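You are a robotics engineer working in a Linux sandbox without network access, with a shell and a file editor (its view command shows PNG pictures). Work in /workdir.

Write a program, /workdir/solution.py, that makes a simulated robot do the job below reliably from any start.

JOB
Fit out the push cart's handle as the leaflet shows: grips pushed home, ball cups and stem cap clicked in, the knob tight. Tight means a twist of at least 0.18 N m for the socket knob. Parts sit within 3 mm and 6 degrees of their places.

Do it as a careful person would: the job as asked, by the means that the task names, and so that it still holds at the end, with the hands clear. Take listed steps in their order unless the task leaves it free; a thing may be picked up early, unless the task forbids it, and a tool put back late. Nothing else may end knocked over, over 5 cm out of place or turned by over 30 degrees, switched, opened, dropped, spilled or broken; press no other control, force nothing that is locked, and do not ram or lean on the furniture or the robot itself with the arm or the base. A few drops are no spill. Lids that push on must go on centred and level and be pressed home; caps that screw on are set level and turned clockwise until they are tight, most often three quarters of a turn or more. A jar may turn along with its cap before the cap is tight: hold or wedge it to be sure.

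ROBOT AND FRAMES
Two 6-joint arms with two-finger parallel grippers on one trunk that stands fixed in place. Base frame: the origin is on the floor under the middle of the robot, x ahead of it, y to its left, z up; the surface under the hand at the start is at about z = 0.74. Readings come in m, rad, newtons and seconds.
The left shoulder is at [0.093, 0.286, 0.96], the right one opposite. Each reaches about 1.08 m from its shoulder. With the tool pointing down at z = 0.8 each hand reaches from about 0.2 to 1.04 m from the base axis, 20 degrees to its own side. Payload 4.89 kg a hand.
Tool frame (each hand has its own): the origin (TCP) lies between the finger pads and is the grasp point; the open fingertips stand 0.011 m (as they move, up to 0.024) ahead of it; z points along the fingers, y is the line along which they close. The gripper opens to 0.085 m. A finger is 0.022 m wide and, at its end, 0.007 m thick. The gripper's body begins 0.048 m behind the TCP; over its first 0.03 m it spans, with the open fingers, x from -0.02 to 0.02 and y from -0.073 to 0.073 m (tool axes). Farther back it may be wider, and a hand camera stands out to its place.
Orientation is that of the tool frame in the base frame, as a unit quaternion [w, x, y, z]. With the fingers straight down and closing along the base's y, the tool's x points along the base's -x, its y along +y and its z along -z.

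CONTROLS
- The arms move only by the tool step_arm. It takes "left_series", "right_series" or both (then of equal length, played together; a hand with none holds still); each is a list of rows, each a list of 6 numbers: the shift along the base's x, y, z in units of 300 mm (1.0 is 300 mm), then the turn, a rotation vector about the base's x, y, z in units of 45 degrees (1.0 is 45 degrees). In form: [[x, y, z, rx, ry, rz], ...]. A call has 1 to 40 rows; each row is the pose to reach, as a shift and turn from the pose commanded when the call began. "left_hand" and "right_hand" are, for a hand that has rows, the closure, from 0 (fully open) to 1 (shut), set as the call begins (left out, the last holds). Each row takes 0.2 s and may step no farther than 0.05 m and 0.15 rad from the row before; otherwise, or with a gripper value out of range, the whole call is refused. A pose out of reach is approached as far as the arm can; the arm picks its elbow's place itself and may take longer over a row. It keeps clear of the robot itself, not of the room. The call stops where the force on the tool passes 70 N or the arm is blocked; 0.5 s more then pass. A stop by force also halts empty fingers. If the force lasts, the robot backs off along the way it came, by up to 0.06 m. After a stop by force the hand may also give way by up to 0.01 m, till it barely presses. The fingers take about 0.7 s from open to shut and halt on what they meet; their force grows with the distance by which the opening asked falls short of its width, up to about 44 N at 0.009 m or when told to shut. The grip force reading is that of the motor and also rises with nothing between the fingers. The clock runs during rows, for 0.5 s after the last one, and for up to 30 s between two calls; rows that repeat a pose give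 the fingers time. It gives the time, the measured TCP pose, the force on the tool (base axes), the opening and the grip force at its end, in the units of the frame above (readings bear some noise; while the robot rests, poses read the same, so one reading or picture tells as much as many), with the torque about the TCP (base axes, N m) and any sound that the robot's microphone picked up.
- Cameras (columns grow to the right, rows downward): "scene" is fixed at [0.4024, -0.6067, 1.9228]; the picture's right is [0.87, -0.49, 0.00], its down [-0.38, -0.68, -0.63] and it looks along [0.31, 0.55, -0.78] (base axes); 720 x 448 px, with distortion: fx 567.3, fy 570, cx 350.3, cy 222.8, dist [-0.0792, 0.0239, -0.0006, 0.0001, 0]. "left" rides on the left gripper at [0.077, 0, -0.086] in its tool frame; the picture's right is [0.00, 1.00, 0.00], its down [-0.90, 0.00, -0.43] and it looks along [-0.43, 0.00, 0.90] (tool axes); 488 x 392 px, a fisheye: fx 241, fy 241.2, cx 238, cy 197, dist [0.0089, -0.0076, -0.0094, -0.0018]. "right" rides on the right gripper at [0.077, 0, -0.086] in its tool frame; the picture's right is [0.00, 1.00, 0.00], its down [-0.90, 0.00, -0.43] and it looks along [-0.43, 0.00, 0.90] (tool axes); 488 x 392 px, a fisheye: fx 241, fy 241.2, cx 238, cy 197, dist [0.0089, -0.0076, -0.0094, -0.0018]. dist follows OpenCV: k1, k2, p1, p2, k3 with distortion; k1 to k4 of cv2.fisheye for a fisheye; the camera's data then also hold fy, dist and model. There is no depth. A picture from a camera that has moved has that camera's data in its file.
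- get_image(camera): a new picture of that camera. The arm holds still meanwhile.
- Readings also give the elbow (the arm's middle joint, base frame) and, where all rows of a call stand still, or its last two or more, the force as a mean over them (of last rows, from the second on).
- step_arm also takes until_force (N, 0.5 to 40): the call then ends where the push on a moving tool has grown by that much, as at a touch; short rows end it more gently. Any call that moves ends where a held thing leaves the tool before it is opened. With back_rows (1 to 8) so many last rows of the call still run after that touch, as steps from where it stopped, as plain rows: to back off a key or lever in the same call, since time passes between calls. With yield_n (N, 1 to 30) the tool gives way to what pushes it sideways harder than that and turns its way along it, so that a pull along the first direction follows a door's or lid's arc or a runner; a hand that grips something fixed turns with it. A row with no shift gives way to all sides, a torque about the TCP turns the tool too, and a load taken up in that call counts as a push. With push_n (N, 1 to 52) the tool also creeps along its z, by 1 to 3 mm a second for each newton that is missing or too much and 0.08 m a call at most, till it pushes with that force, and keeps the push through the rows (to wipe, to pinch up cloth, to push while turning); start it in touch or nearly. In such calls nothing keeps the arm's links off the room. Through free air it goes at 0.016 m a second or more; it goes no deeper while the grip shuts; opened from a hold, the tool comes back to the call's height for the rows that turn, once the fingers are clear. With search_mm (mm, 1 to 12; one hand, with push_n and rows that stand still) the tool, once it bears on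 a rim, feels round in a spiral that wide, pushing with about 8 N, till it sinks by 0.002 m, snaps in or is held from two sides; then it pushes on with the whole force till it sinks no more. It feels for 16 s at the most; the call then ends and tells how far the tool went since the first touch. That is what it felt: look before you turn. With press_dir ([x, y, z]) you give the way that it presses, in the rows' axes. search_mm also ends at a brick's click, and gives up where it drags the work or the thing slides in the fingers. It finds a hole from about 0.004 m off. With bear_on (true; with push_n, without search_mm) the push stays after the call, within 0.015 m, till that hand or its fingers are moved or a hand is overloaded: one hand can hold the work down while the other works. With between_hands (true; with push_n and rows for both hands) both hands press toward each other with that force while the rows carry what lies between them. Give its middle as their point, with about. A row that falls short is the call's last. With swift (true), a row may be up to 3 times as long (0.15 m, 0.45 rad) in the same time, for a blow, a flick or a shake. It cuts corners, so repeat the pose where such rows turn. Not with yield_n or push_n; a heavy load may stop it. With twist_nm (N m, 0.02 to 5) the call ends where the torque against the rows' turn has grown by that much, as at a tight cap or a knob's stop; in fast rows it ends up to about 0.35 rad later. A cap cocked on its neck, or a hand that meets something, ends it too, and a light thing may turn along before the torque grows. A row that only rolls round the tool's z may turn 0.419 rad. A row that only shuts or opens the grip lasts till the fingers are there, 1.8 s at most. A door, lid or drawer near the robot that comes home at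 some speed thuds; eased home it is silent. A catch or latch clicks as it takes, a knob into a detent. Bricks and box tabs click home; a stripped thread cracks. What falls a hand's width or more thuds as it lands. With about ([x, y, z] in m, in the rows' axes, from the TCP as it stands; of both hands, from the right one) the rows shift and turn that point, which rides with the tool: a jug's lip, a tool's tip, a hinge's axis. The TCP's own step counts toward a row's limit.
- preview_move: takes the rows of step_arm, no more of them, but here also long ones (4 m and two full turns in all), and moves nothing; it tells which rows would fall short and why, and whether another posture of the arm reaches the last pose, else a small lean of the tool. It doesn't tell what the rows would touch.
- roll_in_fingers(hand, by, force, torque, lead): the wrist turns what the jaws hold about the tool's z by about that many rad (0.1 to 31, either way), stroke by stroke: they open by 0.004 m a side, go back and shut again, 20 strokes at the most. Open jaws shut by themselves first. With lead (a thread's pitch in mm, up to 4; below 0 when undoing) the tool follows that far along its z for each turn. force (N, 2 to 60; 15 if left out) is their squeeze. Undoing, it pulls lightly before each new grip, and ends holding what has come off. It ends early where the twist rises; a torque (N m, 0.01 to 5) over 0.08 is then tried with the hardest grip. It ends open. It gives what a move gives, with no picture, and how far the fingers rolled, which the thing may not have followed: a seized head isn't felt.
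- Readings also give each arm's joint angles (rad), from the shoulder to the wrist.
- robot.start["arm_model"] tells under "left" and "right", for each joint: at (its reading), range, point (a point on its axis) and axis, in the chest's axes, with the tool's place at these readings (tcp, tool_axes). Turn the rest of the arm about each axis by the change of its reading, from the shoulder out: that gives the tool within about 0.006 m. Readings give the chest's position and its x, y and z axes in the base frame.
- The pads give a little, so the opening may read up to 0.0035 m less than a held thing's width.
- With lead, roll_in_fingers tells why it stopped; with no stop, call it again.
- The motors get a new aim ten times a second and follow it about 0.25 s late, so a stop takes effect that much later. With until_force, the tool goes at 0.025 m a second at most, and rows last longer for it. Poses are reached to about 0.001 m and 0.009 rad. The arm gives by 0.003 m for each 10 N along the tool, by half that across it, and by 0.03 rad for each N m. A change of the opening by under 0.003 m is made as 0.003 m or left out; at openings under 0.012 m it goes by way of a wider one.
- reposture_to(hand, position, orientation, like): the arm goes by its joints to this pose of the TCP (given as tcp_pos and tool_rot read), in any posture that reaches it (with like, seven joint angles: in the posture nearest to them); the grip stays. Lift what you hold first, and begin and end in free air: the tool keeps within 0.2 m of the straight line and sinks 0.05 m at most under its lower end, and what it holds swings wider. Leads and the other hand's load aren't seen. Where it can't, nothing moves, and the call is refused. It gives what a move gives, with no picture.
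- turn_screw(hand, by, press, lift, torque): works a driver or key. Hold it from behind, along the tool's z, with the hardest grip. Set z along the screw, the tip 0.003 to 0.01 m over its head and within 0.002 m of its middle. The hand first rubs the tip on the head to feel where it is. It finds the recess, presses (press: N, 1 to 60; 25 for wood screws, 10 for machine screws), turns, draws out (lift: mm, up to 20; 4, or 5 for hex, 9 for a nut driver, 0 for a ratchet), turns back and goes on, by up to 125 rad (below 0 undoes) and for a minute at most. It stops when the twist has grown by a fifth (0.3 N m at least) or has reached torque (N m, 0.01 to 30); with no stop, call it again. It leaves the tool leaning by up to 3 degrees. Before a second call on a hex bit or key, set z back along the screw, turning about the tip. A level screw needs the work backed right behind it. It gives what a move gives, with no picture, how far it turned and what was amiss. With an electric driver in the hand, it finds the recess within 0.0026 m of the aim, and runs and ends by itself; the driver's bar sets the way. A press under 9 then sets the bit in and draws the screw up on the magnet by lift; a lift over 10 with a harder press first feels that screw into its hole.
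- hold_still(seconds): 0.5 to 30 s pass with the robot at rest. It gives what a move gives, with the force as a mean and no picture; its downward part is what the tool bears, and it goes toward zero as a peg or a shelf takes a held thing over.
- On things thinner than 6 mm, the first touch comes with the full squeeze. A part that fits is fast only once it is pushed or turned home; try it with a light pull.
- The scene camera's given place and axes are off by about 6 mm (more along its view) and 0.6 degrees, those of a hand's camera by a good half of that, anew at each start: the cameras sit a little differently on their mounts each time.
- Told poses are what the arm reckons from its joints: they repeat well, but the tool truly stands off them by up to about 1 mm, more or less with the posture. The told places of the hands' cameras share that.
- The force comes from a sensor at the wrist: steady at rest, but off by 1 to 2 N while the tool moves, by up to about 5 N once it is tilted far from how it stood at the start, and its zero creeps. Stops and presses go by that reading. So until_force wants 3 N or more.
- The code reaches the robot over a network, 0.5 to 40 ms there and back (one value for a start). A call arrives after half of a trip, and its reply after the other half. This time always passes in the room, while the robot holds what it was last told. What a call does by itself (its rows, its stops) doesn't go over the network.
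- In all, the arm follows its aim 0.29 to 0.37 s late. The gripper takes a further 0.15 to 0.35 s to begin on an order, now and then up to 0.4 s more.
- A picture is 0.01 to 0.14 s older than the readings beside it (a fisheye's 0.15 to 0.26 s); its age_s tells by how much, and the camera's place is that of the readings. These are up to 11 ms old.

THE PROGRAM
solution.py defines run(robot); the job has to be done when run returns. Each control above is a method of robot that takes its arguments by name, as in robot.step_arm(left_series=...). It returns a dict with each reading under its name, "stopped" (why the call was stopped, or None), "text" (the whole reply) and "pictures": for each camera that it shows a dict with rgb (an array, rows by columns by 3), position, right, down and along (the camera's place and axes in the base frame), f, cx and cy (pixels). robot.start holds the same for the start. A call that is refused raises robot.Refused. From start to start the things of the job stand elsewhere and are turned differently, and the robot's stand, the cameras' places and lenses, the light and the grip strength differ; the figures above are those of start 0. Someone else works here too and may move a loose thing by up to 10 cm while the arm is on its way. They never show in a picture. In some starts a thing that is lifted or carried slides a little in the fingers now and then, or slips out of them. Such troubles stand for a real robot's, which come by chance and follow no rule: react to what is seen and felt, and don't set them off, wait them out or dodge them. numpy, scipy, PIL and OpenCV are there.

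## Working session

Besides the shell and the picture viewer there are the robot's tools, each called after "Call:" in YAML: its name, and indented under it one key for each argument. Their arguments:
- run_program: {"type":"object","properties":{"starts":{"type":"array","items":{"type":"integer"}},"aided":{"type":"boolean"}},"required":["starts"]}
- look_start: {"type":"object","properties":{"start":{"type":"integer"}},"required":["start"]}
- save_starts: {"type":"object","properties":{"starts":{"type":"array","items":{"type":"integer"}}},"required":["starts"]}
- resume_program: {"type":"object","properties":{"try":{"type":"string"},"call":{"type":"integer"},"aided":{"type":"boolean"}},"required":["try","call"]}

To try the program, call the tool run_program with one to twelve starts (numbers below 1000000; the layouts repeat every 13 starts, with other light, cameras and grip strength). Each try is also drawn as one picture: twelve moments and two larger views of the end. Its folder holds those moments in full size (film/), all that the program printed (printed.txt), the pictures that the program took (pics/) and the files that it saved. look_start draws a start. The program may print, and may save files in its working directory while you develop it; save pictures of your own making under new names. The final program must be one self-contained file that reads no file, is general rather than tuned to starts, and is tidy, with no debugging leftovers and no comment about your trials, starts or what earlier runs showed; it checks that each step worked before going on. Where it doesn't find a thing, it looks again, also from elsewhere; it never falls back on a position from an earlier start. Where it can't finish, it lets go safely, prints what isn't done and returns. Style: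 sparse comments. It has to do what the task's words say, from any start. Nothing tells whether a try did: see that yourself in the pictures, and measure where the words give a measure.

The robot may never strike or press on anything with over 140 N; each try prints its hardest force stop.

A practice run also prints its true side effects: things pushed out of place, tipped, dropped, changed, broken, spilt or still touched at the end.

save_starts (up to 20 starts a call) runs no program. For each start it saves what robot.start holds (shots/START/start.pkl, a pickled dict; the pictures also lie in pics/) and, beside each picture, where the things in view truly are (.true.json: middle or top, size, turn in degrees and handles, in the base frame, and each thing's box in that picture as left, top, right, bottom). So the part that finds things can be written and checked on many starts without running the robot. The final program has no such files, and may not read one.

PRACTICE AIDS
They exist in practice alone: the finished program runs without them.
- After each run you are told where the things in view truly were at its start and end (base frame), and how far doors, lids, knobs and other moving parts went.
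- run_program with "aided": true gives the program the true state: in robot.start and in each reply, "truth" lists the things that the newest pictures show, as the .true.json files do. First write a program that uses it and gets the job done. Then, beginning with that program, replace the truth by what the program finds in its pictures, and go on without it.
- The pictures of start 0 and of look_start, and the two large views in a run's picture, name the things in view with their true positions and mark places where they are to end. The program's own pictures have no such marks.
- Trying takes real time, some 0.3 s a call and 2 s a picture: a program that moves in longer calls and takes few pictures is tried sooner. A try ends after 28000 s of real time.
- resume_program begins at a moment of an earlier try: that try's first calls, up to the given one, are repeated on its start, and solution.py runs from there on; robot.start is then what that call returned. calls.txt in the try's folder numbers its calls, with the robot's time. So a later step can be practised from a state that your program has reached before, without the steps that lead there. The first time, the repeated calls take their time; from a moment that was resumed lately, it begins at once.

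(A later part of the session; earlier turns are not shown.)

```bash
cd /workdir && cat p3*.py && cat p4*.py
```

```text
# ---------------------------------------------------------------- vision

_TILT = np.arcsin(0.4301)
MOUNT = frame([0.0767, 0, -0.0862], np.array([[0, -np.cos(_TILT), -np.sin(_TILT)], [1, 0, 0],
                                              [0, -np.sin(_TILT), np.cos(_TILT)]]))
WOOD_TINT = np.array([0.17, -0.28])


def ramp(value, low, high):
    return np.clip((value - low) / (high - low), 0, 1)


def contour(world, piece, eye):
    """Those of a convex piece's points that form its outline as seen from the eye."""
    rays = world[piece] - eye
    ahead = unit(rays.mean(0))
    side = unit(np.cross(ahead, [0.6, 0.7, 0.1]))
    flat = rays @ np.c_[side, np.cross(ahead, side)] / np.maximum(rays @ ahead, 1e-3)[:, None]
    return piece[cv2.convexHull(flat.astype(np.float32), returnPoints=False)[:, 0]]


class Eye:
    """What is learnt about a hand's camera: how it sits on its mount, and its colour cast."""

    def __init__(self):
        self.seat = np.zeros(6)
        self.cast = None


class View:
    def __init__(self, picture, eye, opening):
        self.eye, self.opening = eye, opening
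        self.rgb = np.asarray(picture["rgb"], np.float32)
        self.focal = np.array([picture["f"], picture.get("fy", picture["f"])])
        self.centre = np.array([picture["cx"], picture["cy"]])
        self.lens = np.asarray(picture["dist"], float)
        axes = np.array([picture["right"], picture["down"], picture["along"]], float).T
        self.told = frame(picture["position"], Rotation.from_matrix(axes).as_matrix())
        self.tool = self.told @ inv(MOUNT)
        level = np.log(cv2.GaussianBlur(self.rgb, (0, 0), 0.7) + 6)
        self.light = level[..., 1]
        self.tint = level[..., [0, 2]] - level[..., 1:2]
        self.fingers = finger_shape(opening)
        self._maps, self._open = {}, None

    def camera(self, seat=None):
        return self.told @ nudged(np.eye(4), self.eye.seat if seat is None else seat)

    def project(self, points, camera=None):
        camera = self.camera() if camera is None else camera
        local = (np.asarray(points) - camera[:3, 3]) @ camera[:3, :3]
        off = np.hypot(local[..., 0], local[..., 1]) + 1e-12
        angle = np.arctan2(off, local[..., 2])
        square = np.minimum(angle, 1.25) ** 2
        k = self.lens
        bent = angle * (1 + square * (k[0] + square * (k[1] + square * (k[2] + square * k[3]))))
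        return local[..., :2] * (bent / off)[..., None] * self.focal + self.centre

    def sample(self, image, pixels, order=1):
        return map_coordinates(image, [pixels[..., 1], pixels[..., 0]], order=order, mode="nearest")

    def framed(self, pixels, margin=5):
        height, width = self.light.shape
        return ((pixels > margin) & (pixels < np.array([width, height]) - 1 - margin)).all(-1) \
            & (norm((pixels - self.centre) / self.focal, axis=-1) < 1.02)

    def cover(self, things, margin):
        """True where the picture shows one of the things, each a shape with its pose."""
        mask = np.zeros(self.light.shape, np.uint8)
        eye = self.camera()[:3, 3]
        for shape, pose in things:
            world = carry(pose, shape.points)
            for piece in shape.pieces:
                loop = world[contour(world, piece, eye)]
                edges = loop[:, None] + np.arange(6)[:, None] / 6 * (np.roll(loop, -1, 0) - loop)[:, None]
                cv2.fillPoly(mask, [(self.project(edges.reshape(-1, 3)) * 16).round().astype(np.int32)], 1, shift=4)
        return cv2.dilate(mask, np.ones((2 * margin + 1, 2 * margin + 1))) > 0

    def open_sight(self):
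        """1 where the picture shows the room, 0 where it shows the gripper or nothing."""
        if self._open is None:
            grid = np.dstack(np.meshgrid(np.arange(self.light.shape[1]), np.arange(self.light.shape[0])))
            self._open = (self.framed(grid, 1) & ~self.cover([(self.fingers, self.tool)], 3)).astype(np.float32)
        return self._open

    def visible(self, points, blockers):
        pixels = self.project(points)
        seen = self.framed(pixels) & (self.sample(self.open_sight(), pixels, 0) > 0)
        for shape, pose in blockers:
            seen &= ~shape.pierced(pose, self.camera()[:3, 3], points)
        return seen

    def filling(self, shape, pose, blockers=()):
        """The share of a thing that should be in sight, and how much of that has its colour."""
        points = carry(pose, shape.core)
        seen = self.visible(points, blockers)
        like = self.sample(self.likeness(shape.colour), self.project(points))
        return seen.mean(), like[seen].sum() / max(seen.sum(), 1)

    def learn_cast(self):
        seen = (self.open_sight() > 0) & (self.light > np.percentile(self.light, 50))
        tint = self.tint[seen]
        tint = tint[(tint[:, 0] - tint[:, 1] > 0.28) & (tint[:, 0] > 0)]
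        self.eye.cast = np.median(tint, 0) - WOOD_TINT

    def likeness(self, colour):
        """How much each pixel has a part's colour, from 0 to 1."""
        if colour not in self._maps:
            red, blue = np.moveaxis(self.tint - self.eye.cast, -1, 0)
            neutral = ramp(red - blue, 0.33, 0.15) * ramp(red - blue, -0.4, -0.25) * ramp(abs(red + blue), 0.5, 0.3)
            wood = ramp(abs(red - blue - 0.45), 0.22, 0.15) * ramp(abs(red + blue + 0.11), 0.25, 0.15) \
                * ramp(self.light, 2.8, 3.3)
            brighter = self.light - np.median(self.light[wood > 0.5]) if (wood > 0.5).any() else 0
            if colour == "wood":
                found = wood
            elif colour == "grey":
                found = neutral
            elif colour == "dark":
                found = np.maximum(neutral * ramp(brighter, 0.6, 0.35),
                                   ramp(brighter, -0.9, -1.5) * ramp(np.hypot(red, blue), 0.6, 0.4))
            elif colour == "white":
                found = ramp(red - blue, 0.40, 0.25) * ramp(abs(red + blue), 0.5, 0.3) * ramp(brighter, -0.1, 0.3)
            elif colour == "red":
                found = ramp(red, 0.22, 0.45) * ramp(red + 1.3 * blue, -0.05, 0.15)
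            elif colour == "green":
                found = ramp(-red, 0.0, 0.22) * ramp(-blue, 0.03, 0.2)
            elif colour == "blue":
                found = ramp(blue - red, 0.1, 0.38)
            elif colour == "orange":
                found = ramp(red - blue, 0.8, 1.1) * ramp(red + 0.35 * blue, 0.0, 0.12) * ramp(red + 1.1 * blue, 0.0, -0.15)
            else:
                found = ramp(-blue, 0.45, 0.8) * ramp(red + 0.3 * blue, 0.2, 0.08) * ramp(red, -0.1, 0.05)
            self._maps[colour] = found.astype(np.float32)
        return self._maps[colour]

    def bench_map(self, image, z, cell, low, high):
        """The image as seen from straight above, laid on the level plane z; rows run along x."""
        x, y = np.meshgrid(np.arange(low[0], high[0], cell), np.arange(low[1], high[1], cell), indexing="ij")
        pixels = self.project(np.dstack([x, y, np.full_like(x, z)])).astype(np.float32)
        return cv2.remap(image, pixels[..., 0], pixels[..., 1], cv2.INTER_LINEAR)


class Outline:
    """Points on the edges that a posed shape should show in a view, and the edge strength across each."""

    STEP = 0.25

    def __init__(self, view, shape, pose, blockers=(), spacing=2.5):
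        self.view, self.shape = view, shape
        eye = view.camera()[:3, 3]
        world = carry(pose, shape.points)
        loops = [(contour(world, piece, eye), k) for k, piece in enumerate(shape.pieces)]
        for rim in shape.rims:
            spokes = world[rim] - world[rim].mean(0)
            facing = unit(np.cross(spokes, np.roll(spokes, -1, 0)).sum(0))
            if facing @ unit(eye - world[rim].mean(0)) > 0.15:
                loops.append((rim, -1))
        pixels = view.project(world)
        columns = [self._walk(loop, pixels, spacing, owner) for loop, owner in loops]
        first, second, share, sense, owner = np.hstack([np.zeros((5, 0))] + columns)
        self.first, self.second, self.share = first.astype(int), second.astype(int), share[:, None]
        self.total = len(share)
        points = self.points(world)
        self.pixels = view.project(points)
        along = unit(view.project(points + 1e-3 * (world[self.second] - world[self.first])) - self.pixels)
        self.normals = sense[:, None] * np.c_[along[:, 1], -along[:, 0]]
        self.outer = owner >= 0
        short = 1 - 2 * MM / norm(points - eye, axis=1)
        keep = ~shape.pierced(pose, eye, points, np.where(self.outer, np.inf, short), owner)
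        self.total = keep.sum()
        keep &= view.framed(self.pixels)
        for other, place in list(blockers) + [(view.fingers, view.tool)]:
            keep &= ~other.pierced(place, eye, points, short)
        for name in ("first", "second", "share", "pixels", "normals", "outer"):
            setattr(self, name, getattr(self, name)[keep])

    @staticmethod
    def _walk(loop, pixels, spacing, owner):
        after = np.roll(loop, -1)
        a, b = pixels[loop], pixels[after]
        marks = np.r_[0, np.cumsum(norm(b - a, axis=1) + 1e-9)]
        count = int(np.clip(marks[-1] / spacing, 8, 200))
        place = np.interp((np.arange(count) + 0.5) / count * marks[-1], marks, np.arange(len(marks)))
        edge = place.astype(int)
        sense = np.sign((a[:, 0] * b[:, 1] - a[:, 1] * b[:, 0]).sum())
        return np.array([loop[edge], after[edge], place - edge, np.full(count, sense), np.full(count, owner)])

    def points(self, world):
        return world[self.first] * (1 - self.share) + world[self.second] * self.share

    def offsets(self, world, camera=None):
        return ((self.view.project(self.points(world), camera) - self.pixels) * self.normals).sum(1)

    def scan(self, reach):
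        self.span = np.arange(-reach - 3, reach + 3.01, self.STEP)
        line = self.pixels[:, None] + self.span[None, :, None] * self.normals[:, None]
        side = 0.7 * self.normals[:, None, ::-1] * [1, -1]
        profile = np.dstack([sum(self.view.sample(self.view.rgb[..., c], line + k * side) for k in (-1, 0, 1)) / 3
                             for c in range(3)])
        self.slope = norm(gaussian_filter1d(profile, 2.6, axis=1, order=1), axis=2) / self.STEP
        contrast = self.slope / (gaussian_filter1d(profile.mean(2), 6, axis=1) + 25)
        self.strength = contrast / (contrast + 0.12)
        self.merit = self.strength - 0.7 * gaussian_filter1d(self.strength, 8, axis=1)
        if self.shape.colour:
            like = self.view.sample(self.view.likeness(self.shape.colour), line)
            fall = -gaussian_filter1d(like, 5, axis=1, order=1) / self.STEP
            self.merit = self.merit + self.outer[:, None] * np.clip(fall, -0.1, 0.3)
        return self

    def merit_at(self, offsets):
        column = np.clip(np.round((offsets - self.span[0]) / self.STEP).astype(int), 0, len(self.span) - 1)
        return self.merit[np.arange(len(self.pixels)), column].sum(-1)

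    def snap(self, around, window):
        """The nearest clear edge to each point: its offset, and a weight that is 0 where there is none."""
        slope, rows = self.slope, np.arange(len(self.pixels))
        peak = np.zeros(slope.shape, bool)
        peak[:, 1:-1] = (slope[:, 1:-1] >= slope[:, :-2]) & (slope[:, 1:-1] > slope[:, 2:])
        away = (self.span - around[:, None]) / window
        worth = peak * self.strength * np.exp(-away ** 2) * (abs(away) < 1) * (self.strength > 0.2)
        best = np.clip(worth.argmax(1), 1, slope.shape[1] - 2)
        left, top, right = slope[rows, best - 1], slope[rows, best], slope[rows, best + 1]
        fine = np.clip((left - right) / (2 * (left - 2 * top + right) - 1e-9), -1, 1)
        return self.span[best] + fine * self.STEP, (worth[rows, best] > 0) * self.strength[rows, best]


def fit_pose(views, shape, pose, freedom, sweep=(), blockers=(), held=False):
    """Fits a pose to the views' edges. freedom lists steps (shift, turn) of one standard deviation each;
    sweep gives, for the first few, how many of them to search to either side. A held thing's pose and
    steps are in the tool's frame. Returns the pose and the share of the visible outline that was found."""
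    freedom = np.array(freedom, float)
    amount = np.zeros(len(freedom))

    def placed(view, x):
        moved = nudged(pose, x @ freedom)
        return view.tool @ moved if held else moved

    def offsets(lines, x):
        return [line.offsets(carry(placed(line.view, x), shape.points)) for line in lines]

    support = 0.0
    for width, window in ((np.array(sweep, float), 2.0), (np.array(sweep, float) / 5, 1.5), (np.zeros(0), 1.2)):
        lines = [Outline(view, shape, placed(view, amount), blockers) for view in views]
        lines = [line for line in lines if len(line.pixels) > 5]
        if sum(len(line.pixels) for line in lines) < 0.2 * sum(line.total for line in lines) or not lines:
            return pose, 0.0
        rates = [np.array(column).T * 10 for column in
                 zip(*[offsets(lines, amount + 0.1 * step) for step in np.eye(len(freedom))])]
        extent = np.array([max(np.percentile(abs(rate[:, k]), 90) for rate in rates) for k in range(len(width))]) * width
        for line in lines:
            line.scan(min(np.ceil(norm(extent)), 40) + 2)
        jump = np.zeros(len(freedom))
        if len(width):
            most = int(12000 ** (1 / len(width)) / 2)
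            grid = np.array(list(itertools.product(*[np.linspace(-w, w, 2 * int(np.clip(e / 0.7, 1, most)) + 1)
                                                     for w, e in zip(width, extent)])))
            merit = sum(line.merit_at(grid @ rate[:, :len(width)].T) for line, rate in zip(lines, rates))
            jump[:len(width)] = grid[merit.argmax()]
        marks = [line.snap(rate @ jump, window) for line, rate in zip(lines, rates)]
        target, weight = (np.concatenate(column) for column in zip(*marks))
        # One more unknown: blur makes a whole outline look a little too wide or too narrow.
        rate = np.c_[np.vstack(rates), 0.3 * np.concatenate([line.outer for line in lines])]
        jump = np.r_[jump, 0]
        loose = np.r_[1 / np.maximum(np.array(sweep, float), 1), np.ones(len(jump) - len(sweep))]
        for _ in range(6):
            trust = weight / (1 + ((rate @ jump - target) / 0.6) ** 2)
            jump = np.linalg.solve(rate.T @ (trust[:, None] * rate) + np.diag(loose ** 2),
                                   rate.T @ (trust * target) - loose ** 2 * np.r_[amount, 0])
        amount = amount + jump[:-1]
        support = np.mean((weight > 0) & (abs(rate @ jump - target) < 0.8))
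    return nudged(pose, amount @ freedom), support


def steps(pivot=(0, 0, 0), **sizes):
    """Steps for fit_pose by axis name: x, y, z in mm; rx, ry, rz in degrees about a pivot off the origin."""
    names = ["x", "y", "z", "rx", "ry", "rz"]
    rows = [np.eye(6)[names.index(name)] * size * (DEG if name[0] == "r" else MM) for name, size in sizes.items()]
    return [np.r_[row[:3] + np.cross(pivot, row[3:]), row[3:]] for row in rows]

# ---------------------------------------------------------------- finding things

AREA_LOW, AREA_HIGH = np.array([0.5, -0.5]), np.array([1.2, 0.75])


def evidence(views, colour, levels, cell, low, high, known=()):
    """For each level, a plan of the share of the views that show that colour there."""
    free = [view.open_sight() * ~view.cover(known, 2) for view in views]
    layers = [np.dstack([sight, sight * view.likeness(colour)]) for view, sight in zip(views, free)]
    sums = [sum(view.bench_map(layer, z, cell, low, high) for view, layer in zip(views, layers)) for z in levels]
    return [total[..., 1] / np.maximum(total[..., 0], 1) for total in sums]


def spot(views, shape, rest, period, known=(), low=AREA_LOW, high=AREA_HIGH, cell=2 * MM, most=6):
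    """Rough poses of a thing, turned about the vertical from its pose at rest, the likeliest first."""
    heights = carry(rest, shape.points[shape.pieces[0]])[:, 2]
    levels = heights.min() + np.array([0.5, 0.9]) * np.ptp(heights)
    half = int(norm(carry(rest, shape.points)[:, :2], axis=1).max() / cell) + 7
    plans = evidence(views, shape.colour, levels, cell, low - half * cell, high + half * cell, known)
    grid = np.indices((2 * half + 1, 2 * half + 1)).reshape(2, -1).T * cell - half * cell
    cuts = [shape.distances(rest, np.c_[grid, np.full(len(grid), z)]).reshape(2 * half + 1, -1) for z in levels]
    masks = [(ramp(cut, cell / 2, -cell / 2), ramp(abs(cut - 7 * MM), 5 * MM, 3 * MM)) for cut in cuts]
    kernels = [(inside / inside.sum() - around / around.sum()).astype(np.float32) for inside, around in masks]
    yaws = np.arange(0, period, min(3.0 / half, 12 * DEG)) if period else [0.0]
    spins = [cv2.getRotationMatrix2D((half, half), yaw / DEG, 1) for yaw in yaws]
    best, which = np.full(plans[0].shape, -1.0), np.zeros(plans[0].shape)
    for yaw, spin in zip(yaws, spins):
        score = sum(cv2.filter2D(plan, -1, cv2.warpAffine(kernel, spin, kernel.shape), borderType=cv2.BORDER_CONSTANT)
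                    for plan, kernel in zip(plans, kernels)) / 2
        which[score > best], best = yaw, np.maximum(best, score)
    best, which = best[half:-half, half:-half], which[half:-half, half:-half]
    peaks = np.argwhere((best == maximum_filter(best, 11)) & (best > 0.2))
    peaks = sorted(peaks, key=lambda peak: -best[tuple(peak)])[:most]
    return [(frame([*(low + peak * cell), 0], yaw=which[tuple(peak)]) @ rest, best[tuple(peak)]) for peak in peaks]


def turned_to_hook(views, pose, blockers):
    """The drink holder's pose, turned to where the views show its hook; and how clearly they do."""
    def merit(view, turned):
        line = Outline(view, HOOK, turned, blockers)
        free = norm((line.points(carry(turned, HOOK.points)) - turned[:3, 3])[:, :2], axis=1) > 40 * MM
        return line.scan(1).merit[free][:, abs(line.span) < 1.1].max(1).sum() / line.total if free.any() else 0.0

    poses = [pose @ frame(yaw=angle * DEG) for angle in range(0, 360, 4)]
    merits = [np.mean([merit(view, turned) for view in views]) for turned in poses]
    return poses[np.argmax(merits)], max(merits)


def refine(views, kind, pose, blockers, sweep=8):
    """Fits a loose part's pose to the nearest views that show it; also returns how well it fits, from 0 to 1."""
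    views = sorted((view for view in views if view.filling(kind.shape, pose, blockers)[0] > 0.4),
                   key=lambda view: norm(view.camera()[:3, 3] - pose[:3, 3]))[:3]
    if kind in PEGS and pose[2, 2] > 0.9:
        blockers = [*blockers, (SUNK, frame([*pose[:2, 3], BENCH]))]
    if not views:
        return pose, 0.0
    standing = pose[2, 2] > 0.95
    turns = {"rz": 1.0} if kind.period or not standing else {}
    leans = {"rx": 2.0, "ry": 2.0} if kind is TEES and standing else {}
    freedom = steps(pose[:3, :3] @ kind.shape.middle, x=1, y=1, **turns, z=0.15, **leans)
    reach = (sweep, sweep) + ((36 if kind is KNOBS else sweep),) * len(turns)
    pose, support = fit_pose(views, kind.shape, pose, freedom, reach, blockers)
    if kind is HOLDERS and standing:
        turned, merit = turned_to_hook(views, pose, blockers)
        if merit > 0.2:
            pose, support = fit_pose(views, kind.shape, turned, freedom, (1, 1, 3), blockers)
    coloured = np.median([view.filling(kind.shape, pose, blockers)[1] for view in views])
    return pose, support * max(coloured, ramp(support, 0.55, 0.95))


def find(views, kind, known, low, high, count=1):
    """The poses of up to count parts of a kind that stand between two corners and are none of the known things."""
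    rough = spot(views, kind.shape, frame((BENCH + kind.rest * MM) * UP), kind.period * DEG, known, low, high,
                 most=count + 5)
    fitted = [(*refine(views, kind, pose, known), score) for pose, score in rough]
    found = []
    for pose, quality, score in sorted(fitted, key=lambda entry: -entry[1] - entry[2]):
        if quality > 0.3 and quality + score > 0.8 and all(norm(pose[:3, 3] - other[:3, 3]) > 0.02 for other in found):
            found.append(pose)
    return found[:count]


def occupancy(views, colour, known, low, high, cell):
    """A grid over a box: how well the views agree that something new of that colour fills each cell."""
    grid = np.stack(np.meshgrid(*map(np.arange, low, high, [cell] * 3), indexing="ij"), -1)
    total = weight = 0
    for view in views:
        like = view.likeness(colour) * ~view.cover([thing for thing in known if thing[0].colour == colour], 1)
        console = view.cover([thing for thing in known if thing[0] in (CONSOLE, BOARD)], 2)
        if colour == "dark" and console.any():
            deck = np.percentile(view.light[console], 70)
            like = like * np.where(console, ramp(view.light, deck - 0.3, deck - 0.55), 1)
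        pixels = view.project(grid)
        seen = view.sample(view.open_sight(), pixels, 0)
        total, weight = total + seen * view.sample(gaussian_filter(like, 1), pixels), weight + seen
    return total / np.maximum(weight, 2)


def outside(points, things, depth):
    return np.min([shape.distances(pose, points) for shape, pose in things], 0) > -depth


def blotches(views, kind, known, low, high):
    """Places in the air over the bench where the views show the part's colour, the likeliest first."""
    cell, low = 3 * MM, np.r_[low, BENCH]
    filled = occupancy(views, kind.shape.colour, known, low, np.r_[high, DECK + 0.06], cell)
    filled = gaussian_filter(filled ** 3, max(kind.width / 15, 1), mode="constant")
    peaks = np.argwhere((filled == maximum_filter(filled, 15)) & (filled > 0.03))
    places = low + cell * peaks[np.argsort(-filled[tuple(peaks.T)])]
    return list(places[outside(places, known, 2 * MM if kind is not BALLS else 0.02)])


def tumbled(views, kind, known, place):
    """Rough poses, in any attitude, in which a part near a place fills out its colour in the views."""
    shape, cell, count = kind.shape, 1.5 * MM, 80
    low, high = place - shape.radius - 0.025, place + shape.radius + 0.025
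    low[2] = BENCH - cell
    filled = occupancy(views, shape.colour, known, low, high, cell)
    random = np.random.default_rng(0)
    points = random.permutation(shape.skin(2 * MM, 1 if kind is BRUSHES else None))[:150]
    middle = points.mean(0)
    axes, places = Rotation.random(count, random_state=0).as_matrix(), np.tile(place, (count, 1))
    for spread in np.geomspace(1, 0.04, 26):
        jolts = random.normal(size=(count, 24, 6)) * np.repeat([8 * MM, 25 * DEG], 3) * spread
        jolts[:, 0] = 0
        axes = turn(jolts[..., 3:].reshape(-1, 3)).reshape(count, -1, 3, 3) @ axes[:, None]
        places = places[:, None] + jolts[..., :3]
        world = places[:, :, None] + (points - middle) @ axes.swapaxes(2, 3)
        scores = map_coordinates(filled, np.moveaxis((world - low) / cell, -1, 0), order=1).mean(-1)
        axes, places, scores = (column[np.arange(count), scores.argmax(1)] for column in (axes, places, scores))
    found, axis = [], 0 if kind is GRIPS else 2
    for k in np.argsort(-scores):
        if all(axes[k][:, axis] @ other[:3, axis] < 0.96 or kind.keyed and axes[k][:, 0] @ other[:3, 0] < 0.9 for other in found):
            found.append(frame(places[k] - axes[k] @ middle, axes[k]))
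    return found[:1 if kind is BALLS else 6]


def levelled(kind, pose):
    """The same pose, labelled so that a part that looks the same either way up counts as upright."""
    if kind is BALLS:
        return frame(pose[:3, 3])
    if kind is GRIPS:
        side = unit(np.cross(UP, pose[:3, 0]))
        return frame(pose[:3, 3], np.c_[pose[:3, 0], side, np.cross(pose[:3, 0], side)])
    return pose


def fit_anyhow(views, kind, known, place):
    """The pose of a part that stands or lies near a place, from close views; None if it is not there."""
    poses = find(views, kind, known, place[:2] - 0.04, place[:2] + 0.04)
    merits = [1.1] * len(poses)
    for pose in tumbled(views, kind, known, place):
        freedom = steps(pose[:3, :3] @ kind.shape.middle, x=1, y=1, z=1, rx=3, ry=3, rz=3)
        for sweep in ((2.5, 2.5, 2.5), (1, 1, 1)):
            pose, _ = fit_pose(views, kind.shape, pose, freedom, sweep, known)
        poses.append(levelled(kind, pose))
        merits.append(1.0)
    best = (0, None)
    for pose, merit in zip(poses, merits):
        blockers = known + [(SUNK, frame([*pose[:2, 3], BENCH]))] * bool(kind in PEGS and pose[2, 2] > 0.9)
        _, support = fit_pose(views, kind.shape, pose, steps(x=0.1, y=0.1, z=0.1), (), blockers)
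        coloured = np.median([view.filling(kind.shape, pose, blockers)[1] for view in views])
        length = sum(len(Outline(view, kind.shape, pose, blockers).pixels) for view in views)
        merit *= (support - 0.4) * length * min(coloured + 0.3, 1)
        log("  anyhow", carry(pose, kind.shape.middle), round(np.degrees(np.arccos(np.clip(pose[2, 2], -1, 1)))), round(support, 2), round(coloured, 2), length, round(merit))
        if support > 0.5 and coloured > 0.4 and merit > best[0]:
            best = (merit, pose)
    return best[1]


def refit_held(view, kind, held, blockers):
    """A part's pose in the tool, which is kept close to held unless it has clearly slid; and how well it fits."""
    shape = sleeve(view.opening / (kind.width * MM)) if kind is GRIPS else kind.shape
    pivot = held[:3, :3] @ kind.hold * MM
    rest = {"rx": 0.5 if kind is TEES else 0.2, **({"rz": 0.3} if kind.period else {})}

    def fitted(start, sweep, **sizes):
        return fit_pose([view], shape, start, steps(pivot, **sizes, **rest), sweep, blockers, held=True)

    def settled(start):
        return fitted(start, (3,), y=0.5, x=0.25, z=0.12, ry=0.8 if kind is TEES else 0.1)

    best = settled(held)
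    if kind in PEGS:
        ways = [UP, -UP, -view.tool[2, :3]]
        rivals = [lambda: max((settled(shifted(held, way * far * MM)) for way in ways for far in range(3, 16, 2)),
                              key=lambda fit: fit[1])]
    else:
        rivals = [lambda: fitted(held, (15, 2), z=1, y=0.5, x=0.2, ry=0.1),
                  lambda: fitted(held, (11, 11, 9), x=1, z=1, ry=1.5, y=0.5)]
    for rival in rivals:
        if best[1] < 0.78:
            slid = rival()
            best = slid if slid[1] > best[1] + 0.14 else best
    return best


def rack_under(poses, margin, height):
    """The wooden block that a row of parts stands in."""
    first, last = max(itertools.combinations(poses, 2), key=lambda pair: norm(pair[0][:3, 3] - pair[1][:3, 3]))
    x, y = (last - first)[:2, 3] / MM
    return (Shape([slab(-margin, np.hypot(x, y) + margin, -margin, margin, 0, height)]),
            frame([*first[:2, 3], BENCH], yaw=np.arctan2(y, x)))


def spot_bench_corner(views):
    """Where the bench's near edge and its right end meet."""
    cell = 4 * MM
    wood = evidence(views, "wood", [BENCH], cell, AREA_LOW, AREA_HIGH)[0]
    rows, columns = wood.shape
    shares = (wood[:, columns // 6:-columns // 6].mean(1), wood[rows // 6:rows // 2].mean(0))
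    return AREA_LOW + cell * np.array([np.argmax(share > 0.55) for share in shares])


def spot_leaflet(views, known):
    """What to keep out of: the space behind the foot of the leaflet, which leans back."""
    cell, low = 4 * MM, np.array([0.9, AREA_LOW[1]])
    paper = (evidence(views, "white", [BENCH], cell, low, AREA_HIGH, known)[0] > 0.7).astype(np.uint8)
    patches = cv2.findContours(paper, cv2.RETR_EXTERNAL, cv2.CHAIN_APPROX_SIMPLE)[0]
    feet = [(cv2.convexHull(patch)[:, 0, ::-1] * cell + low) / MM for patch in patches if cv2.contourArea(patch) > 150]
    feet = [np.c_[foot, np.zeros(len(foot))] for foot in feet]
    return [(Shape([np.vstack([foot, foot + [150, 0, 300], foot + [300, 0, 0]])]), frame(BENCH * UP)) for foot in feet]


def calibrate(views, guess):
    """Finds the camera's seat and the console's pose together, from one hand's views of the console."""
    eye = views[0].eye
    spread = np.r_[[3 * MM] * 3, [0.4 * DEG] * 3, 0.05, 0.05, 0.7 * MM, 0.001, 0.001, 0.2]
    freedom = steps(x=1, y=1, rz=0.3, z=3, rx=0.4, ry=0.4)
    alone = [fit_pose([view], CONSOLE, guess, freedom, (18, 18, 12)) for view in views]
    good = [(view, pose) for view, (pose, support) in zip(views, alone) if support > 0.35]
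    if len(good) < 3:
        return None, np.inf
    views, poses = zip(*good)
    state = np.r_[eye.seat, np.zeros(6)] / spread
    for window in (1.5, 2.0, 1.2):
        lines = [Outline(view, CONSOLE, pose, spacing=2).scan(2) for view, pose in zip(views, poses)]
        marks = [line.snap(np.zeros(len(line.pixels)), window) for line in lines]

        def misfit(x):
            world = carry(nudged(guess, (x * spread)[6:]), CONSOLE.points)
            return np.concatenate([(line.offsets(world, line.view.camera((x * spread)[:6])) - target)
                                   * np.sqrt(weight) * np.where(line.outer, 0.4, 1.0)
                                   for line, (target, weight) in zip(lines, marks)] + [x])

        state = least_squares(misfit, state, loss="soft_l1", f_scale=0.4, max_nfev=15).x
        eye.seat = (state * spread)[:6]
        poses = [nudged(guess, (state * spread)[6:])] * len(views)
    errors = misfit(state)[:-12]
    return poses[0], np.median(abs(errors[errors != 0]))
```

```bash
cd /workdir && cat p5*.py && cat p6*.py
```

```text
# ---------------------------------------------------------------- the arms

DOWN = np.diag([-1.0, 1.0, -1.0])
OPEN = 0.085
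GIVE = 0.6 * MM          # per newton


class Trouble(Exception):
    """A step did not go as planned."""


class DeadEnd(Exception):
    """Trying again will not help."""


def pointing(yaw, pitch=0.0):
    """Tool axes with the fingers down, closing across the heading yaw and swung toward it by pitch."""
    return turn(yaw * UP) @ turn([0, -pitch, 0]) @ DOWN


@dataclass
class Posture:
    bearing: float           # of the arm's plane
    stretch: float           # from the shoulder to the wrist
    roll: float
    fold: float              # 1 where the wrist's axes line up
    joints: np.ndarray       # points in the wrist's housings


class Hand:
    def __init__(self, rig, side):
        self.rig, self.side = rig, side
        self.sign = 1 if side == "left" else -1
        self.base = np.array(rig.reply["chest position"]) + rig.reply["arm_model"][side]["point"][0]
        self.home = frame([0.62, 0.42 * self.sign + 0.04, 1.0], pointing(0))
        self.eye = Eye()
        self.bias = np.zeros(6)
        self.part = self.held = None

    def reading(self, name):
        return np.array(self.rig.reply[f"{self.side}_{name}"], float)

    @property
    def told(self):
        return frame(self.reading("tcp_pos"), Rotation.from_quat(np.roll(self.reading("tool_rot"), -1)).as_matrix())

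    @property
    def tool(self):
        return nudged(self.told, self.bias)

    @property
    def width(self):
        return float(self.reading("gripper_width"))

    def look(self):
        reply = self.rig.call("get_image", camera=self.side)
        view = View(reply["pictures"][self.side], self.eye, self.width)
        self.bias = between(self.told, view.tool)
        if self.eye.cast is None:
            view.learn_cast()
        return view

    def posture(self, pose):
        wrist = pose[:3, 3] - 0.242 * pose[:3, 2] - self.base
        bearing = np.arctan2(wrist[1], wrist[0]) + self.sign * np.arcsin(0.134 / max(norm(wrist[:2]), 0.134))
        side = heading(bearing + np.pi / 2)
        link = unit(np.cross(pose[:3, 2], side))
        joints = wrist + np.array([0 * link, -0.1 * link] + [self.sign * out * side - 0.1 * link for out in (0.067, 0.134)])
        roll = np.arctan2(-pose[:3, 0] @ np.cross(link, pose[:3, 2]), -pose[:3, 0] @ link)
        return Posture(bearing, norm(joints[-1]), roll, abs(pose[:3, 2] @ side), self.base + joints)

    def reaches(self, pose):
        posture = self.posture(pose)
        return 0.25 < posture.stretch < 0.803 and abs(posture.roll) < 2.8 and posture.fold < 0.9

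    def _spread(self, pose):
        """A pose as position, lean from straight down, and yaw counted the way that the wrist can turn."""
        lean = swing(-UP, pose[:3, 2])
        posture = self.posture(pose)
        wound = posture.bearing + posture.roll
        return np.r_[pose[:3, 3], lean, wound + wrap(yaw_of(turn(-lean) @ pose[:3, :3] @ DOWN) - wound)]

    def line(self, start, end, stride):
        """Poses from start, which is left out, to end."""
        a, b = self._spread(start), self._spread(end)
        count = int(max(norm(b[:3] - a[:3]) / stride, (norm(b[3:6] - a[3:6]) + abs(b[6] - a[6])) / 0.135)) + 1
        return [frame(row[:3], turn(row[3:6]) @ pointing(row[6])) for row in np.linspace(a, b, count + 1)[1:]]

    def order(self, poses, opening=None, start=None):
        start = self.tool if start is None else start
        rows = [(between(start, pose) / np.repeat([0.3, np.pi / 4], 3)).tolist() for pose in poses]
        order = {f"{self.side}_series": rows}
        if opening is not None:
            order[f"{self.side}_hand"] = float(np.clip(1 - opening / OPEN, 0, 1))
        return order

    def play(self, poses, opening=None, start=None, **options):
        """Runs through the poses, a row each; returns why the arm was stopped, if it was.
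        Rows count from the last aim; where the tool is held away from that, give it as start."""
        start = self.tool if start is None else start
        while poses:
            count = min([40, len(poses)] + [k for k, pose in enumerate(poses) if norm(between(start, pose)[3:]) > 2.6])
            stopped = self.rig.call("step_arm", **self.order(poses[:count], opening, start), **options)["stopped"]
            if stopped and "left the tool" in stopped:
                raise Trouble("the part left the fingers")
            if stopped:
                return stopped
            start, poses = poses[count - 1], poses[count:]
        return None

    def move(self, *goals, opening=None, stride=0.04, rest=0):
        """Goes through free air by way of the goals."""
        poses, last = [], self.tool
        for goal in goals:
            if norm(between(last, goal)) > 1e-5:
                poses += poses[-1:] + self.line(last, goal, stride)
            last = goal
        stopped = self.play((poses or [last]) + [last] * rest, opening)
        miss = between(self.tool, last)
        if stopped or norm(miss[:3]) > 0.015 or norm(miss[3:]) > 0.1:
            raise Trouble(f"the {self.side} arm did not arrive: {stopped or 'it fell short'}")

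    def settle(self, goal):
        """Takes out what is left of the error after a move."""
        for _ in range(2):
            if norm(between(self.tool, goal)[:3]) > 0.5 * MM:
                self.move(goal)

    def feel(self, goal, force, stride=5 * MM):
        """Goes to the goal, or until it touches; returns whether it did touch."""
        return bool(self.play(self.line(self.tool, goal, stride), until_force=force))

    def push(self, way, force, far=0.0):
        """Pushes until the force is met, at most far and as much as the arm gives; returns whether it was met."""
        return self.feel(shifted(self.tool, way * (far + (force + 4) * GIVE)), force, 3 * MM)

    def search(self, way, radius_mm):
        self.play([self.tool] * 2, push_n=10, press_dir=way.tolist(), search_mm=radius_mm)
        self.push(way, 4, 5 * MM)

    def jaws(self, opening):
        self.play([self.tool], opening)

    def grips(self, kind):
        """Whether the opening is that of a part; foam gives, and a tee may be held by its shaft."""
        least = {GRIPS: 20, TEES: 2.5}.get(kind, kind.width - 2.8)
        return least < self.width / MM < kind.width + 2.8


class Rig:
    def __init__(self, robot):
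        self.robot, self.reply = robot, robot.start
        self.hands = [Hand(self, "left"), Hand(self, "right")]
        self.snaps = 0

    def call(self, name, **arguments):
        try:
            self.reply = {**self.reply, **getattr(self.robot, name)(**arguments)}
        except self.robot.Refused as refusal:
            raise Trouble(f"{name} was refused: {refusal}") from refusal
        self.snaps += any(line.startswith("heard") and "snap" in line for line in self.reply["text"].splitlines())
        return self.reply

    def move_both(self, goals):
        lines = [hand.line(hand.tool, goal, 0.04) for hand, goal in zip(self.hands, goals)]
        count = max(map(len, lines)) + 2
        lines = [[hand.tool] + line + line[-1:] * (count - len(line)) for hand, line in zip(self.hands, lines)]
        for k in range(0, count, 20):
            orders = [hand.order(line[k + 1:k + 21], OPEN, line[k]) for hand, line in zip(self.hands, lines)]
            if self.call("step_arm", **orders[0], **orders[1])["stopped"]:
                raise Trouble(f"the arms were stopped: {self.reply['stopped']}")


# ---------------------------------------------------------------- planning

ROOMY, TIGHT = 7 * MM, 1.5 * MM


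@dataclass(eq=False)
class Part:
    kind: Kind
    pose: np.ndarray
    lost: bool = False       # its pose is only where it was last known
    strayed: bool = False    # it has had to be found again
    seated: bool = False
    failures: list = field(default_factory=list)    # grasps that did not work

    @property
    def fallen(self):
        return self.pose[2, 2] < 0.87

    @property
    def middle(self):
        return carry(self.pose, self.kind.shape.middle)


@dataclass
class Plan:
    hand: Hand
    grasp: np.ndarray        # the tool in the part's frame
    spin: np.ndarray         # relabels the part's pose by one of its symmetries
    goal: np.ndarray
    opening: float
    room: float
    cost: float


def clearance(points, poses, things, limit=0.015):
    """The least gap between the points, carried by each of the poses, and the things."""
    least = limit
    for pose in poses:
        world = carry(pose, points)
        low, high = world.min(0) - limit, world.max(0) + limit
        for shape, place in things:
            middle = carry(place, shape.middle)
            if norm(middle - np.clip(middle, low, high)) < shape.radius:
                least = min(least, shape.distances(place, world, limit).min())
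    return least


def wrist_room(hand, poses, things):
    joints = np.vstack([hand.posture(pose).joints for pose in poses])
    return clearance(joints, [np.eye(4)], things + [BENCHTOP], 0.1) - 0.068


def hand_room(hand, poses, opening, things):
    """How far the arm keeps off the things; the fingertips may come closer to the bench."""
    points = hand_points(round(opening / MM))
    floor = min((points @ pose[2, :3]).min() + pose[2, 3] for pose in poses) - BENCH
    room = min(6 * floor - 3 * MM, wrist_room(hand, poses[:1], things))
    for pose in poses:
        room = room if room < 0 else min(room, clearance(points, [pose], things))
    return room


def hidden(shape, pose, tool, things):
    """The share of a shape that the things hide from the camera of a hand."""
    points, eye = carry(pose, shape.core[::4]), (tool @ MOUNT)[:3, 3]
    return np.any([other.pierced(place, eye, points) for other, place in things], 0).mean()


def raised(pose, *heights):
    return [shifted(pose, height * MM * UP) for height in heights]


def spins(period):
    return [frame(yaw=angle * DEG) for angle in range(0, 360, period or 15)]


def standing_grasps(kind, seating):
    """The tool's poses in a part's frame, each with a cost. Shallow ones will do to move it aside."""
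    ahead = finger_joints(kind.width * MM)[1]
    pitches = (0,) if seating and kind is KNOBS else kind.pitches
    alongs = kind.along + (6, -6) * (not seating and kind in (CAPS, CUPS, KNOBS))
    for pitch, across, around, along, shallow in itertools.product(pitches, kind.across, kind.around, alongs,
                                                                   (0,) if seating else (0, 3.5, 6.5)):
        axes = pointing(across * DEG, pitch * DEG)
        beyond = (kind.hold[2] - kind.tip - shallow - 11 * abs(np.sin(pitch * DEG))) / np.cos(pitch * DEG)
        point = np.add(kind.hold, [along, 0, 0]) + (beyond - ahead) * axes[:, 2]
        cost = abs(pitch) / 30 + 0.1 * kind.around.index(around) + 0.3 * alongs.index(along) + 0.15 * shallow
        yield frame(yaw=around * DEG) @ frame(point * MM, axes), cost + 0.6 * abs(np.cos(across * DEG)) * (kind is SOCKETS)


def fallen_grasps(part):
    """The same for a part on its side or its head: slanting grasps, with which it can be turned up."""
    kind, pose = part.kind, part.pose
    ahead = finger_joints(kind.width * MM)[1] * MM
    hold = np.array(kind.hold) * MM
    floor = carry(pose, kind.shape.points)[:, 2].min() + 2 * MM
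    bearing = np.arctan2(pose[1, 2], pose[0, 2])
    for yaw, pitch in itertools.product(range(0, 360, 30 if pose[2, 2] < -0.97 else 180), range(-45, 61, 5)):
        axes = pointing(bearing + yaw * DEG, pitch * DEG)
        slant = np.arccos(-axes[:, 2] @ pose[:3, 2]) / DEG
        if slant < (36 if kind is HOLDERS else 61) and kind is not LIDS or 90 < slant < 136 and kind in SQUAT:
            tool = frame(carry(pose, hold * [1, 0, 1]) + hold[1] * axes[:, 1] + (8 * MM - ahead) * axes[:, 2], axes)
            tips = np.array([[11 * MM, 0, ahead], [-11 * MM, 0, ahead]])
            if slant < 90:
                tool = shifted(tool, max(kind.tip * MM - carry(inv(pose) @ tool, tips)[:, 2].min(), 0) * pose[:3, 2])
            tool = shifted(tool, max(floor - carry(tool, tips)[:, 2].min(), 0) * UP)
            yield inv(pose) @ tool, (pitch / 50) ** 2 + (abs(slant - 90 * (slant > 90)) / 50) ** 2 + 2 * (slant > 90)


def symmetries(part, seating):
    """Ways to relabel a part's pose before it is taken, each with a cost."""
    if part.fallen:
        return [(np.eye(4), 0)]
    rolls = (0, 12, -12, 20, -20) if part.kind is GRIPS and not seating else (0,)
    period = 12 if part.kind is KNOBS and not seating else part.kind.period
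    return [(spin @ frame(axes=turn([roll * DEG, 0, 0])), abs(roll) / 40 + 0.5 * (period == 12 and k % 6 > 0))
            for k, spin in enumerate(spins(period)) for roll in rolls]


def placings(kind, goal, grasp, seating):
    """Poses that will do for a goal, each with a cost. On the bench, a part is laid down if it cannot be stood."""
    if seating:
        return [(goal @ spin, 0) for spin in spins(360 if kind.keyed else 0)]
    lying = kind in PEGS or grasp[2, 2] > 0
    tilts = [turn(side * np.pi / 2 * grasp[:3, 1]) for side in (1, -1)] if lying else [np.eye(3)]
    turned = [(spin[:3, :3] @ goal[:3, :3] @ tilt, spin) for spin in spins(0) for tilt in tilts]
    return [(frame([*(goal[:3, 3] - axes @ kind.shape.middle)[:2], BENCH - (kind.shape.points @ axes[2]).min()], axes),
             0.5 * kind.keyed * abs(wrap(yaw_of(spin), (kind.period or 1) * DEG))) for axes, spin in turned]


def way_out(kind, seat):
    return -seat[:3, 0] if kind is GRIPS else UP


def lane(kind, seat):
    """A part's poses on its way into its seat."""
    return [shifted(seat, way_out(kind, seat) * out * MM) for out in np.arange(0, kind.entry + 22, 14)]


def best_of(hand, options, room_of, least=TIGHT):
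    """Of triples of a cost, a label and tool poses, the one that the hand reaches most easily and with room."""
    ranked = []
    for cost, label, poses in options:
        if all(map(hand.reaches, poses[:1] + raised(poses[-1], 0, 70))):
            posture = hand.posture(poses[-1])
            ranked.append((cost + 0.25 * abs(posture.roll) + 10 * max(posture.stretch - 0.76, 0), label, poses))
    best = (np.inf, None, -np.inf)
    for cost, label, poses in sorted(ranked, key=lambda entry: entry[0]):
        if cost < best[0]:
            room = room_of(label, poses)
            cost += 300 * max(ROOMY - room, 0)
            if room > least and cost < best[0]:
                best = (cost, label, room)
    return best


def plan_moves(hands, part, places, things, seating):
    """The best way to take a part to each place that it can be taken to; a place is a goal for each hand."""
    kind, width = part.kind, part.kind.width * MM
    holder = [hand for hand in hands if hand.part is part]
    grasps = [(inv(holder[0].held), 0)] if holder else sorted(
        fallen_grasps(part) if part.fallen else standing_grasps(kind, seating), key=lambda entry: entry[1])
    upstanding = [(shape, pose) for shape, pose in things if shape.colour]

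    @lru_cache(maxsize=None)
    def best_take(hand, index):
        def room_of(label, poses):
            room = hand_room(hand, raised(poses[0], 0, 12, 25, 45), label[1], things) - (label[1] < width + 0.01) * MM
            unseen = room > 2 * TIGHT and hidden(kind.shape, part.pose, *raised(poses[0], 35), upstanding) > 0.3
            return 2 * TIGHT if unseen else room

        grasp, options = grasps[index][0], []
        for spin, cost in symmetries(part, seating):
            cost += sum(abs(spin @ grasp - failure).max() < 0.01 for failure in part.failures)
            options += [(cost, (spin, width + spare * MM), [part.pose @ spin @ grasp]) for spare in (16, 8)]
            options += [(cost + 0.5, (spin, width + 5 * MM), options[-1][2])] * (not seating)
        return (0, (np.eye(4), width), ROOMY) if holder else best_of(hand, options, room_of, TIGHT * seating)

    def best_put(hand, grasp, goal):
        def room_of(pose, poses):
            room = hand_room(hand, poses + raised(poses[-1], 20, 45) + raised(poses[0], 20), width + 6 * MM, things)
            return room if seating else min(room, clearance(kind.shape.skin(4 * MM), [pose], things) - 4 * MM)

        return best_of(hand, [(cost, pose, [step @ grasp for step in (lane(kind, pose) if seating else [pose])])
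                              for pose, cost in placings(kind, goal, grasp, seating)], room_of)

    for goals in places:
        best = None
        for (index, (grasp, cost)), hand in itertools.product(enumerate(grasps), holder or hands):
            if best and best.cost <= cost:
                break
            take_cost, take, room = best_take(hand, index)
            if take and (best is None or cost + take_cost < best.cost):
                put_cost, goal, _ = best_put(hand, grasp, goals[hand])
                if goal is not None and (best is None or cost + take_cost + put_cost < best.cost):
                    best = Plan(hand, grasp, take[0], goal, take[1], room, cost + take_cost + put_cost)
        if best:
            yield best


def crowding(part, plan, others, gap):
    """The other parts that come within gap of the hand or the part as it is taken and seated."""
    kind, route = part.kind, lane(part.kind, plan.goal)
    sweeps = [(hand_points(round(plan.opening / MM)), raised(part.pose @ plan.spin @ plan.grasp, 0, 12, 25, 45)),
              (hand_points(round(kind.width + 6)), [pose @ plan.grasp for pose in route]),
              (kind.shape.skin(4 * MM), route)]
    return [other for other in others
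            if any(clearance(points, poses, [(other.kind.shape, other.pose)]) < gap for points, poses in sweeps)]


def way_clear(hand, part, things):
    """The level shift that draws a held part out from under whatever overhangs it."""
    skin = part.kind.shape.skin(4 * MM)
    needed = min(clearance(skin, [part.pose], things) - 0.5 * MM, TIGHT)

    def overhead(shift):
        return clearance(skin, raised(shifted(part.pose, shift), 6, 14, 22, 32, 45), things)

    if overhead(np.zeros(3)) > needed:
        return np.zeros(3)
    for far, angle in itertools.product(range(10, 91, 10), range(0, 360, 20)):
        path = [heading(angle * DEG) * gone * MM + 2 * MM * UP for gone in range(5, far + 1, 5)]
        if overhead(path[-1]) > 4 * MM and clearance(skin, [shifted(part.pose, gone) for gone in path], things) > needed \
                and hand_room(hand, [shifted(hand.tool, gone) for gone in path], hand.width, things) > TIGHT:
            return path[-1]
    return np.zeros(3)


def stroke_start(hand, seat, grasp, things):
    """The knob's pose from which a clockwise stroke of one lobe leaves the fingers the most room."""
    poses = [seat @ frame(yaw=-angle * DEG) for angle in range(0, 360, 6)]
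    rooms = [hand_room(hand, [tool], (KNOBS.width + 8) * MM, things) - 0.001 * abs(hand.posture(tool).roll)
             if hand.reaches(tool) else -1 for tool in (pose @ grasp for pose in poses)]
    return poses[np.argmax([np.roll(rooms, -k)[:13].min() for k in range(len(poses))])]
```

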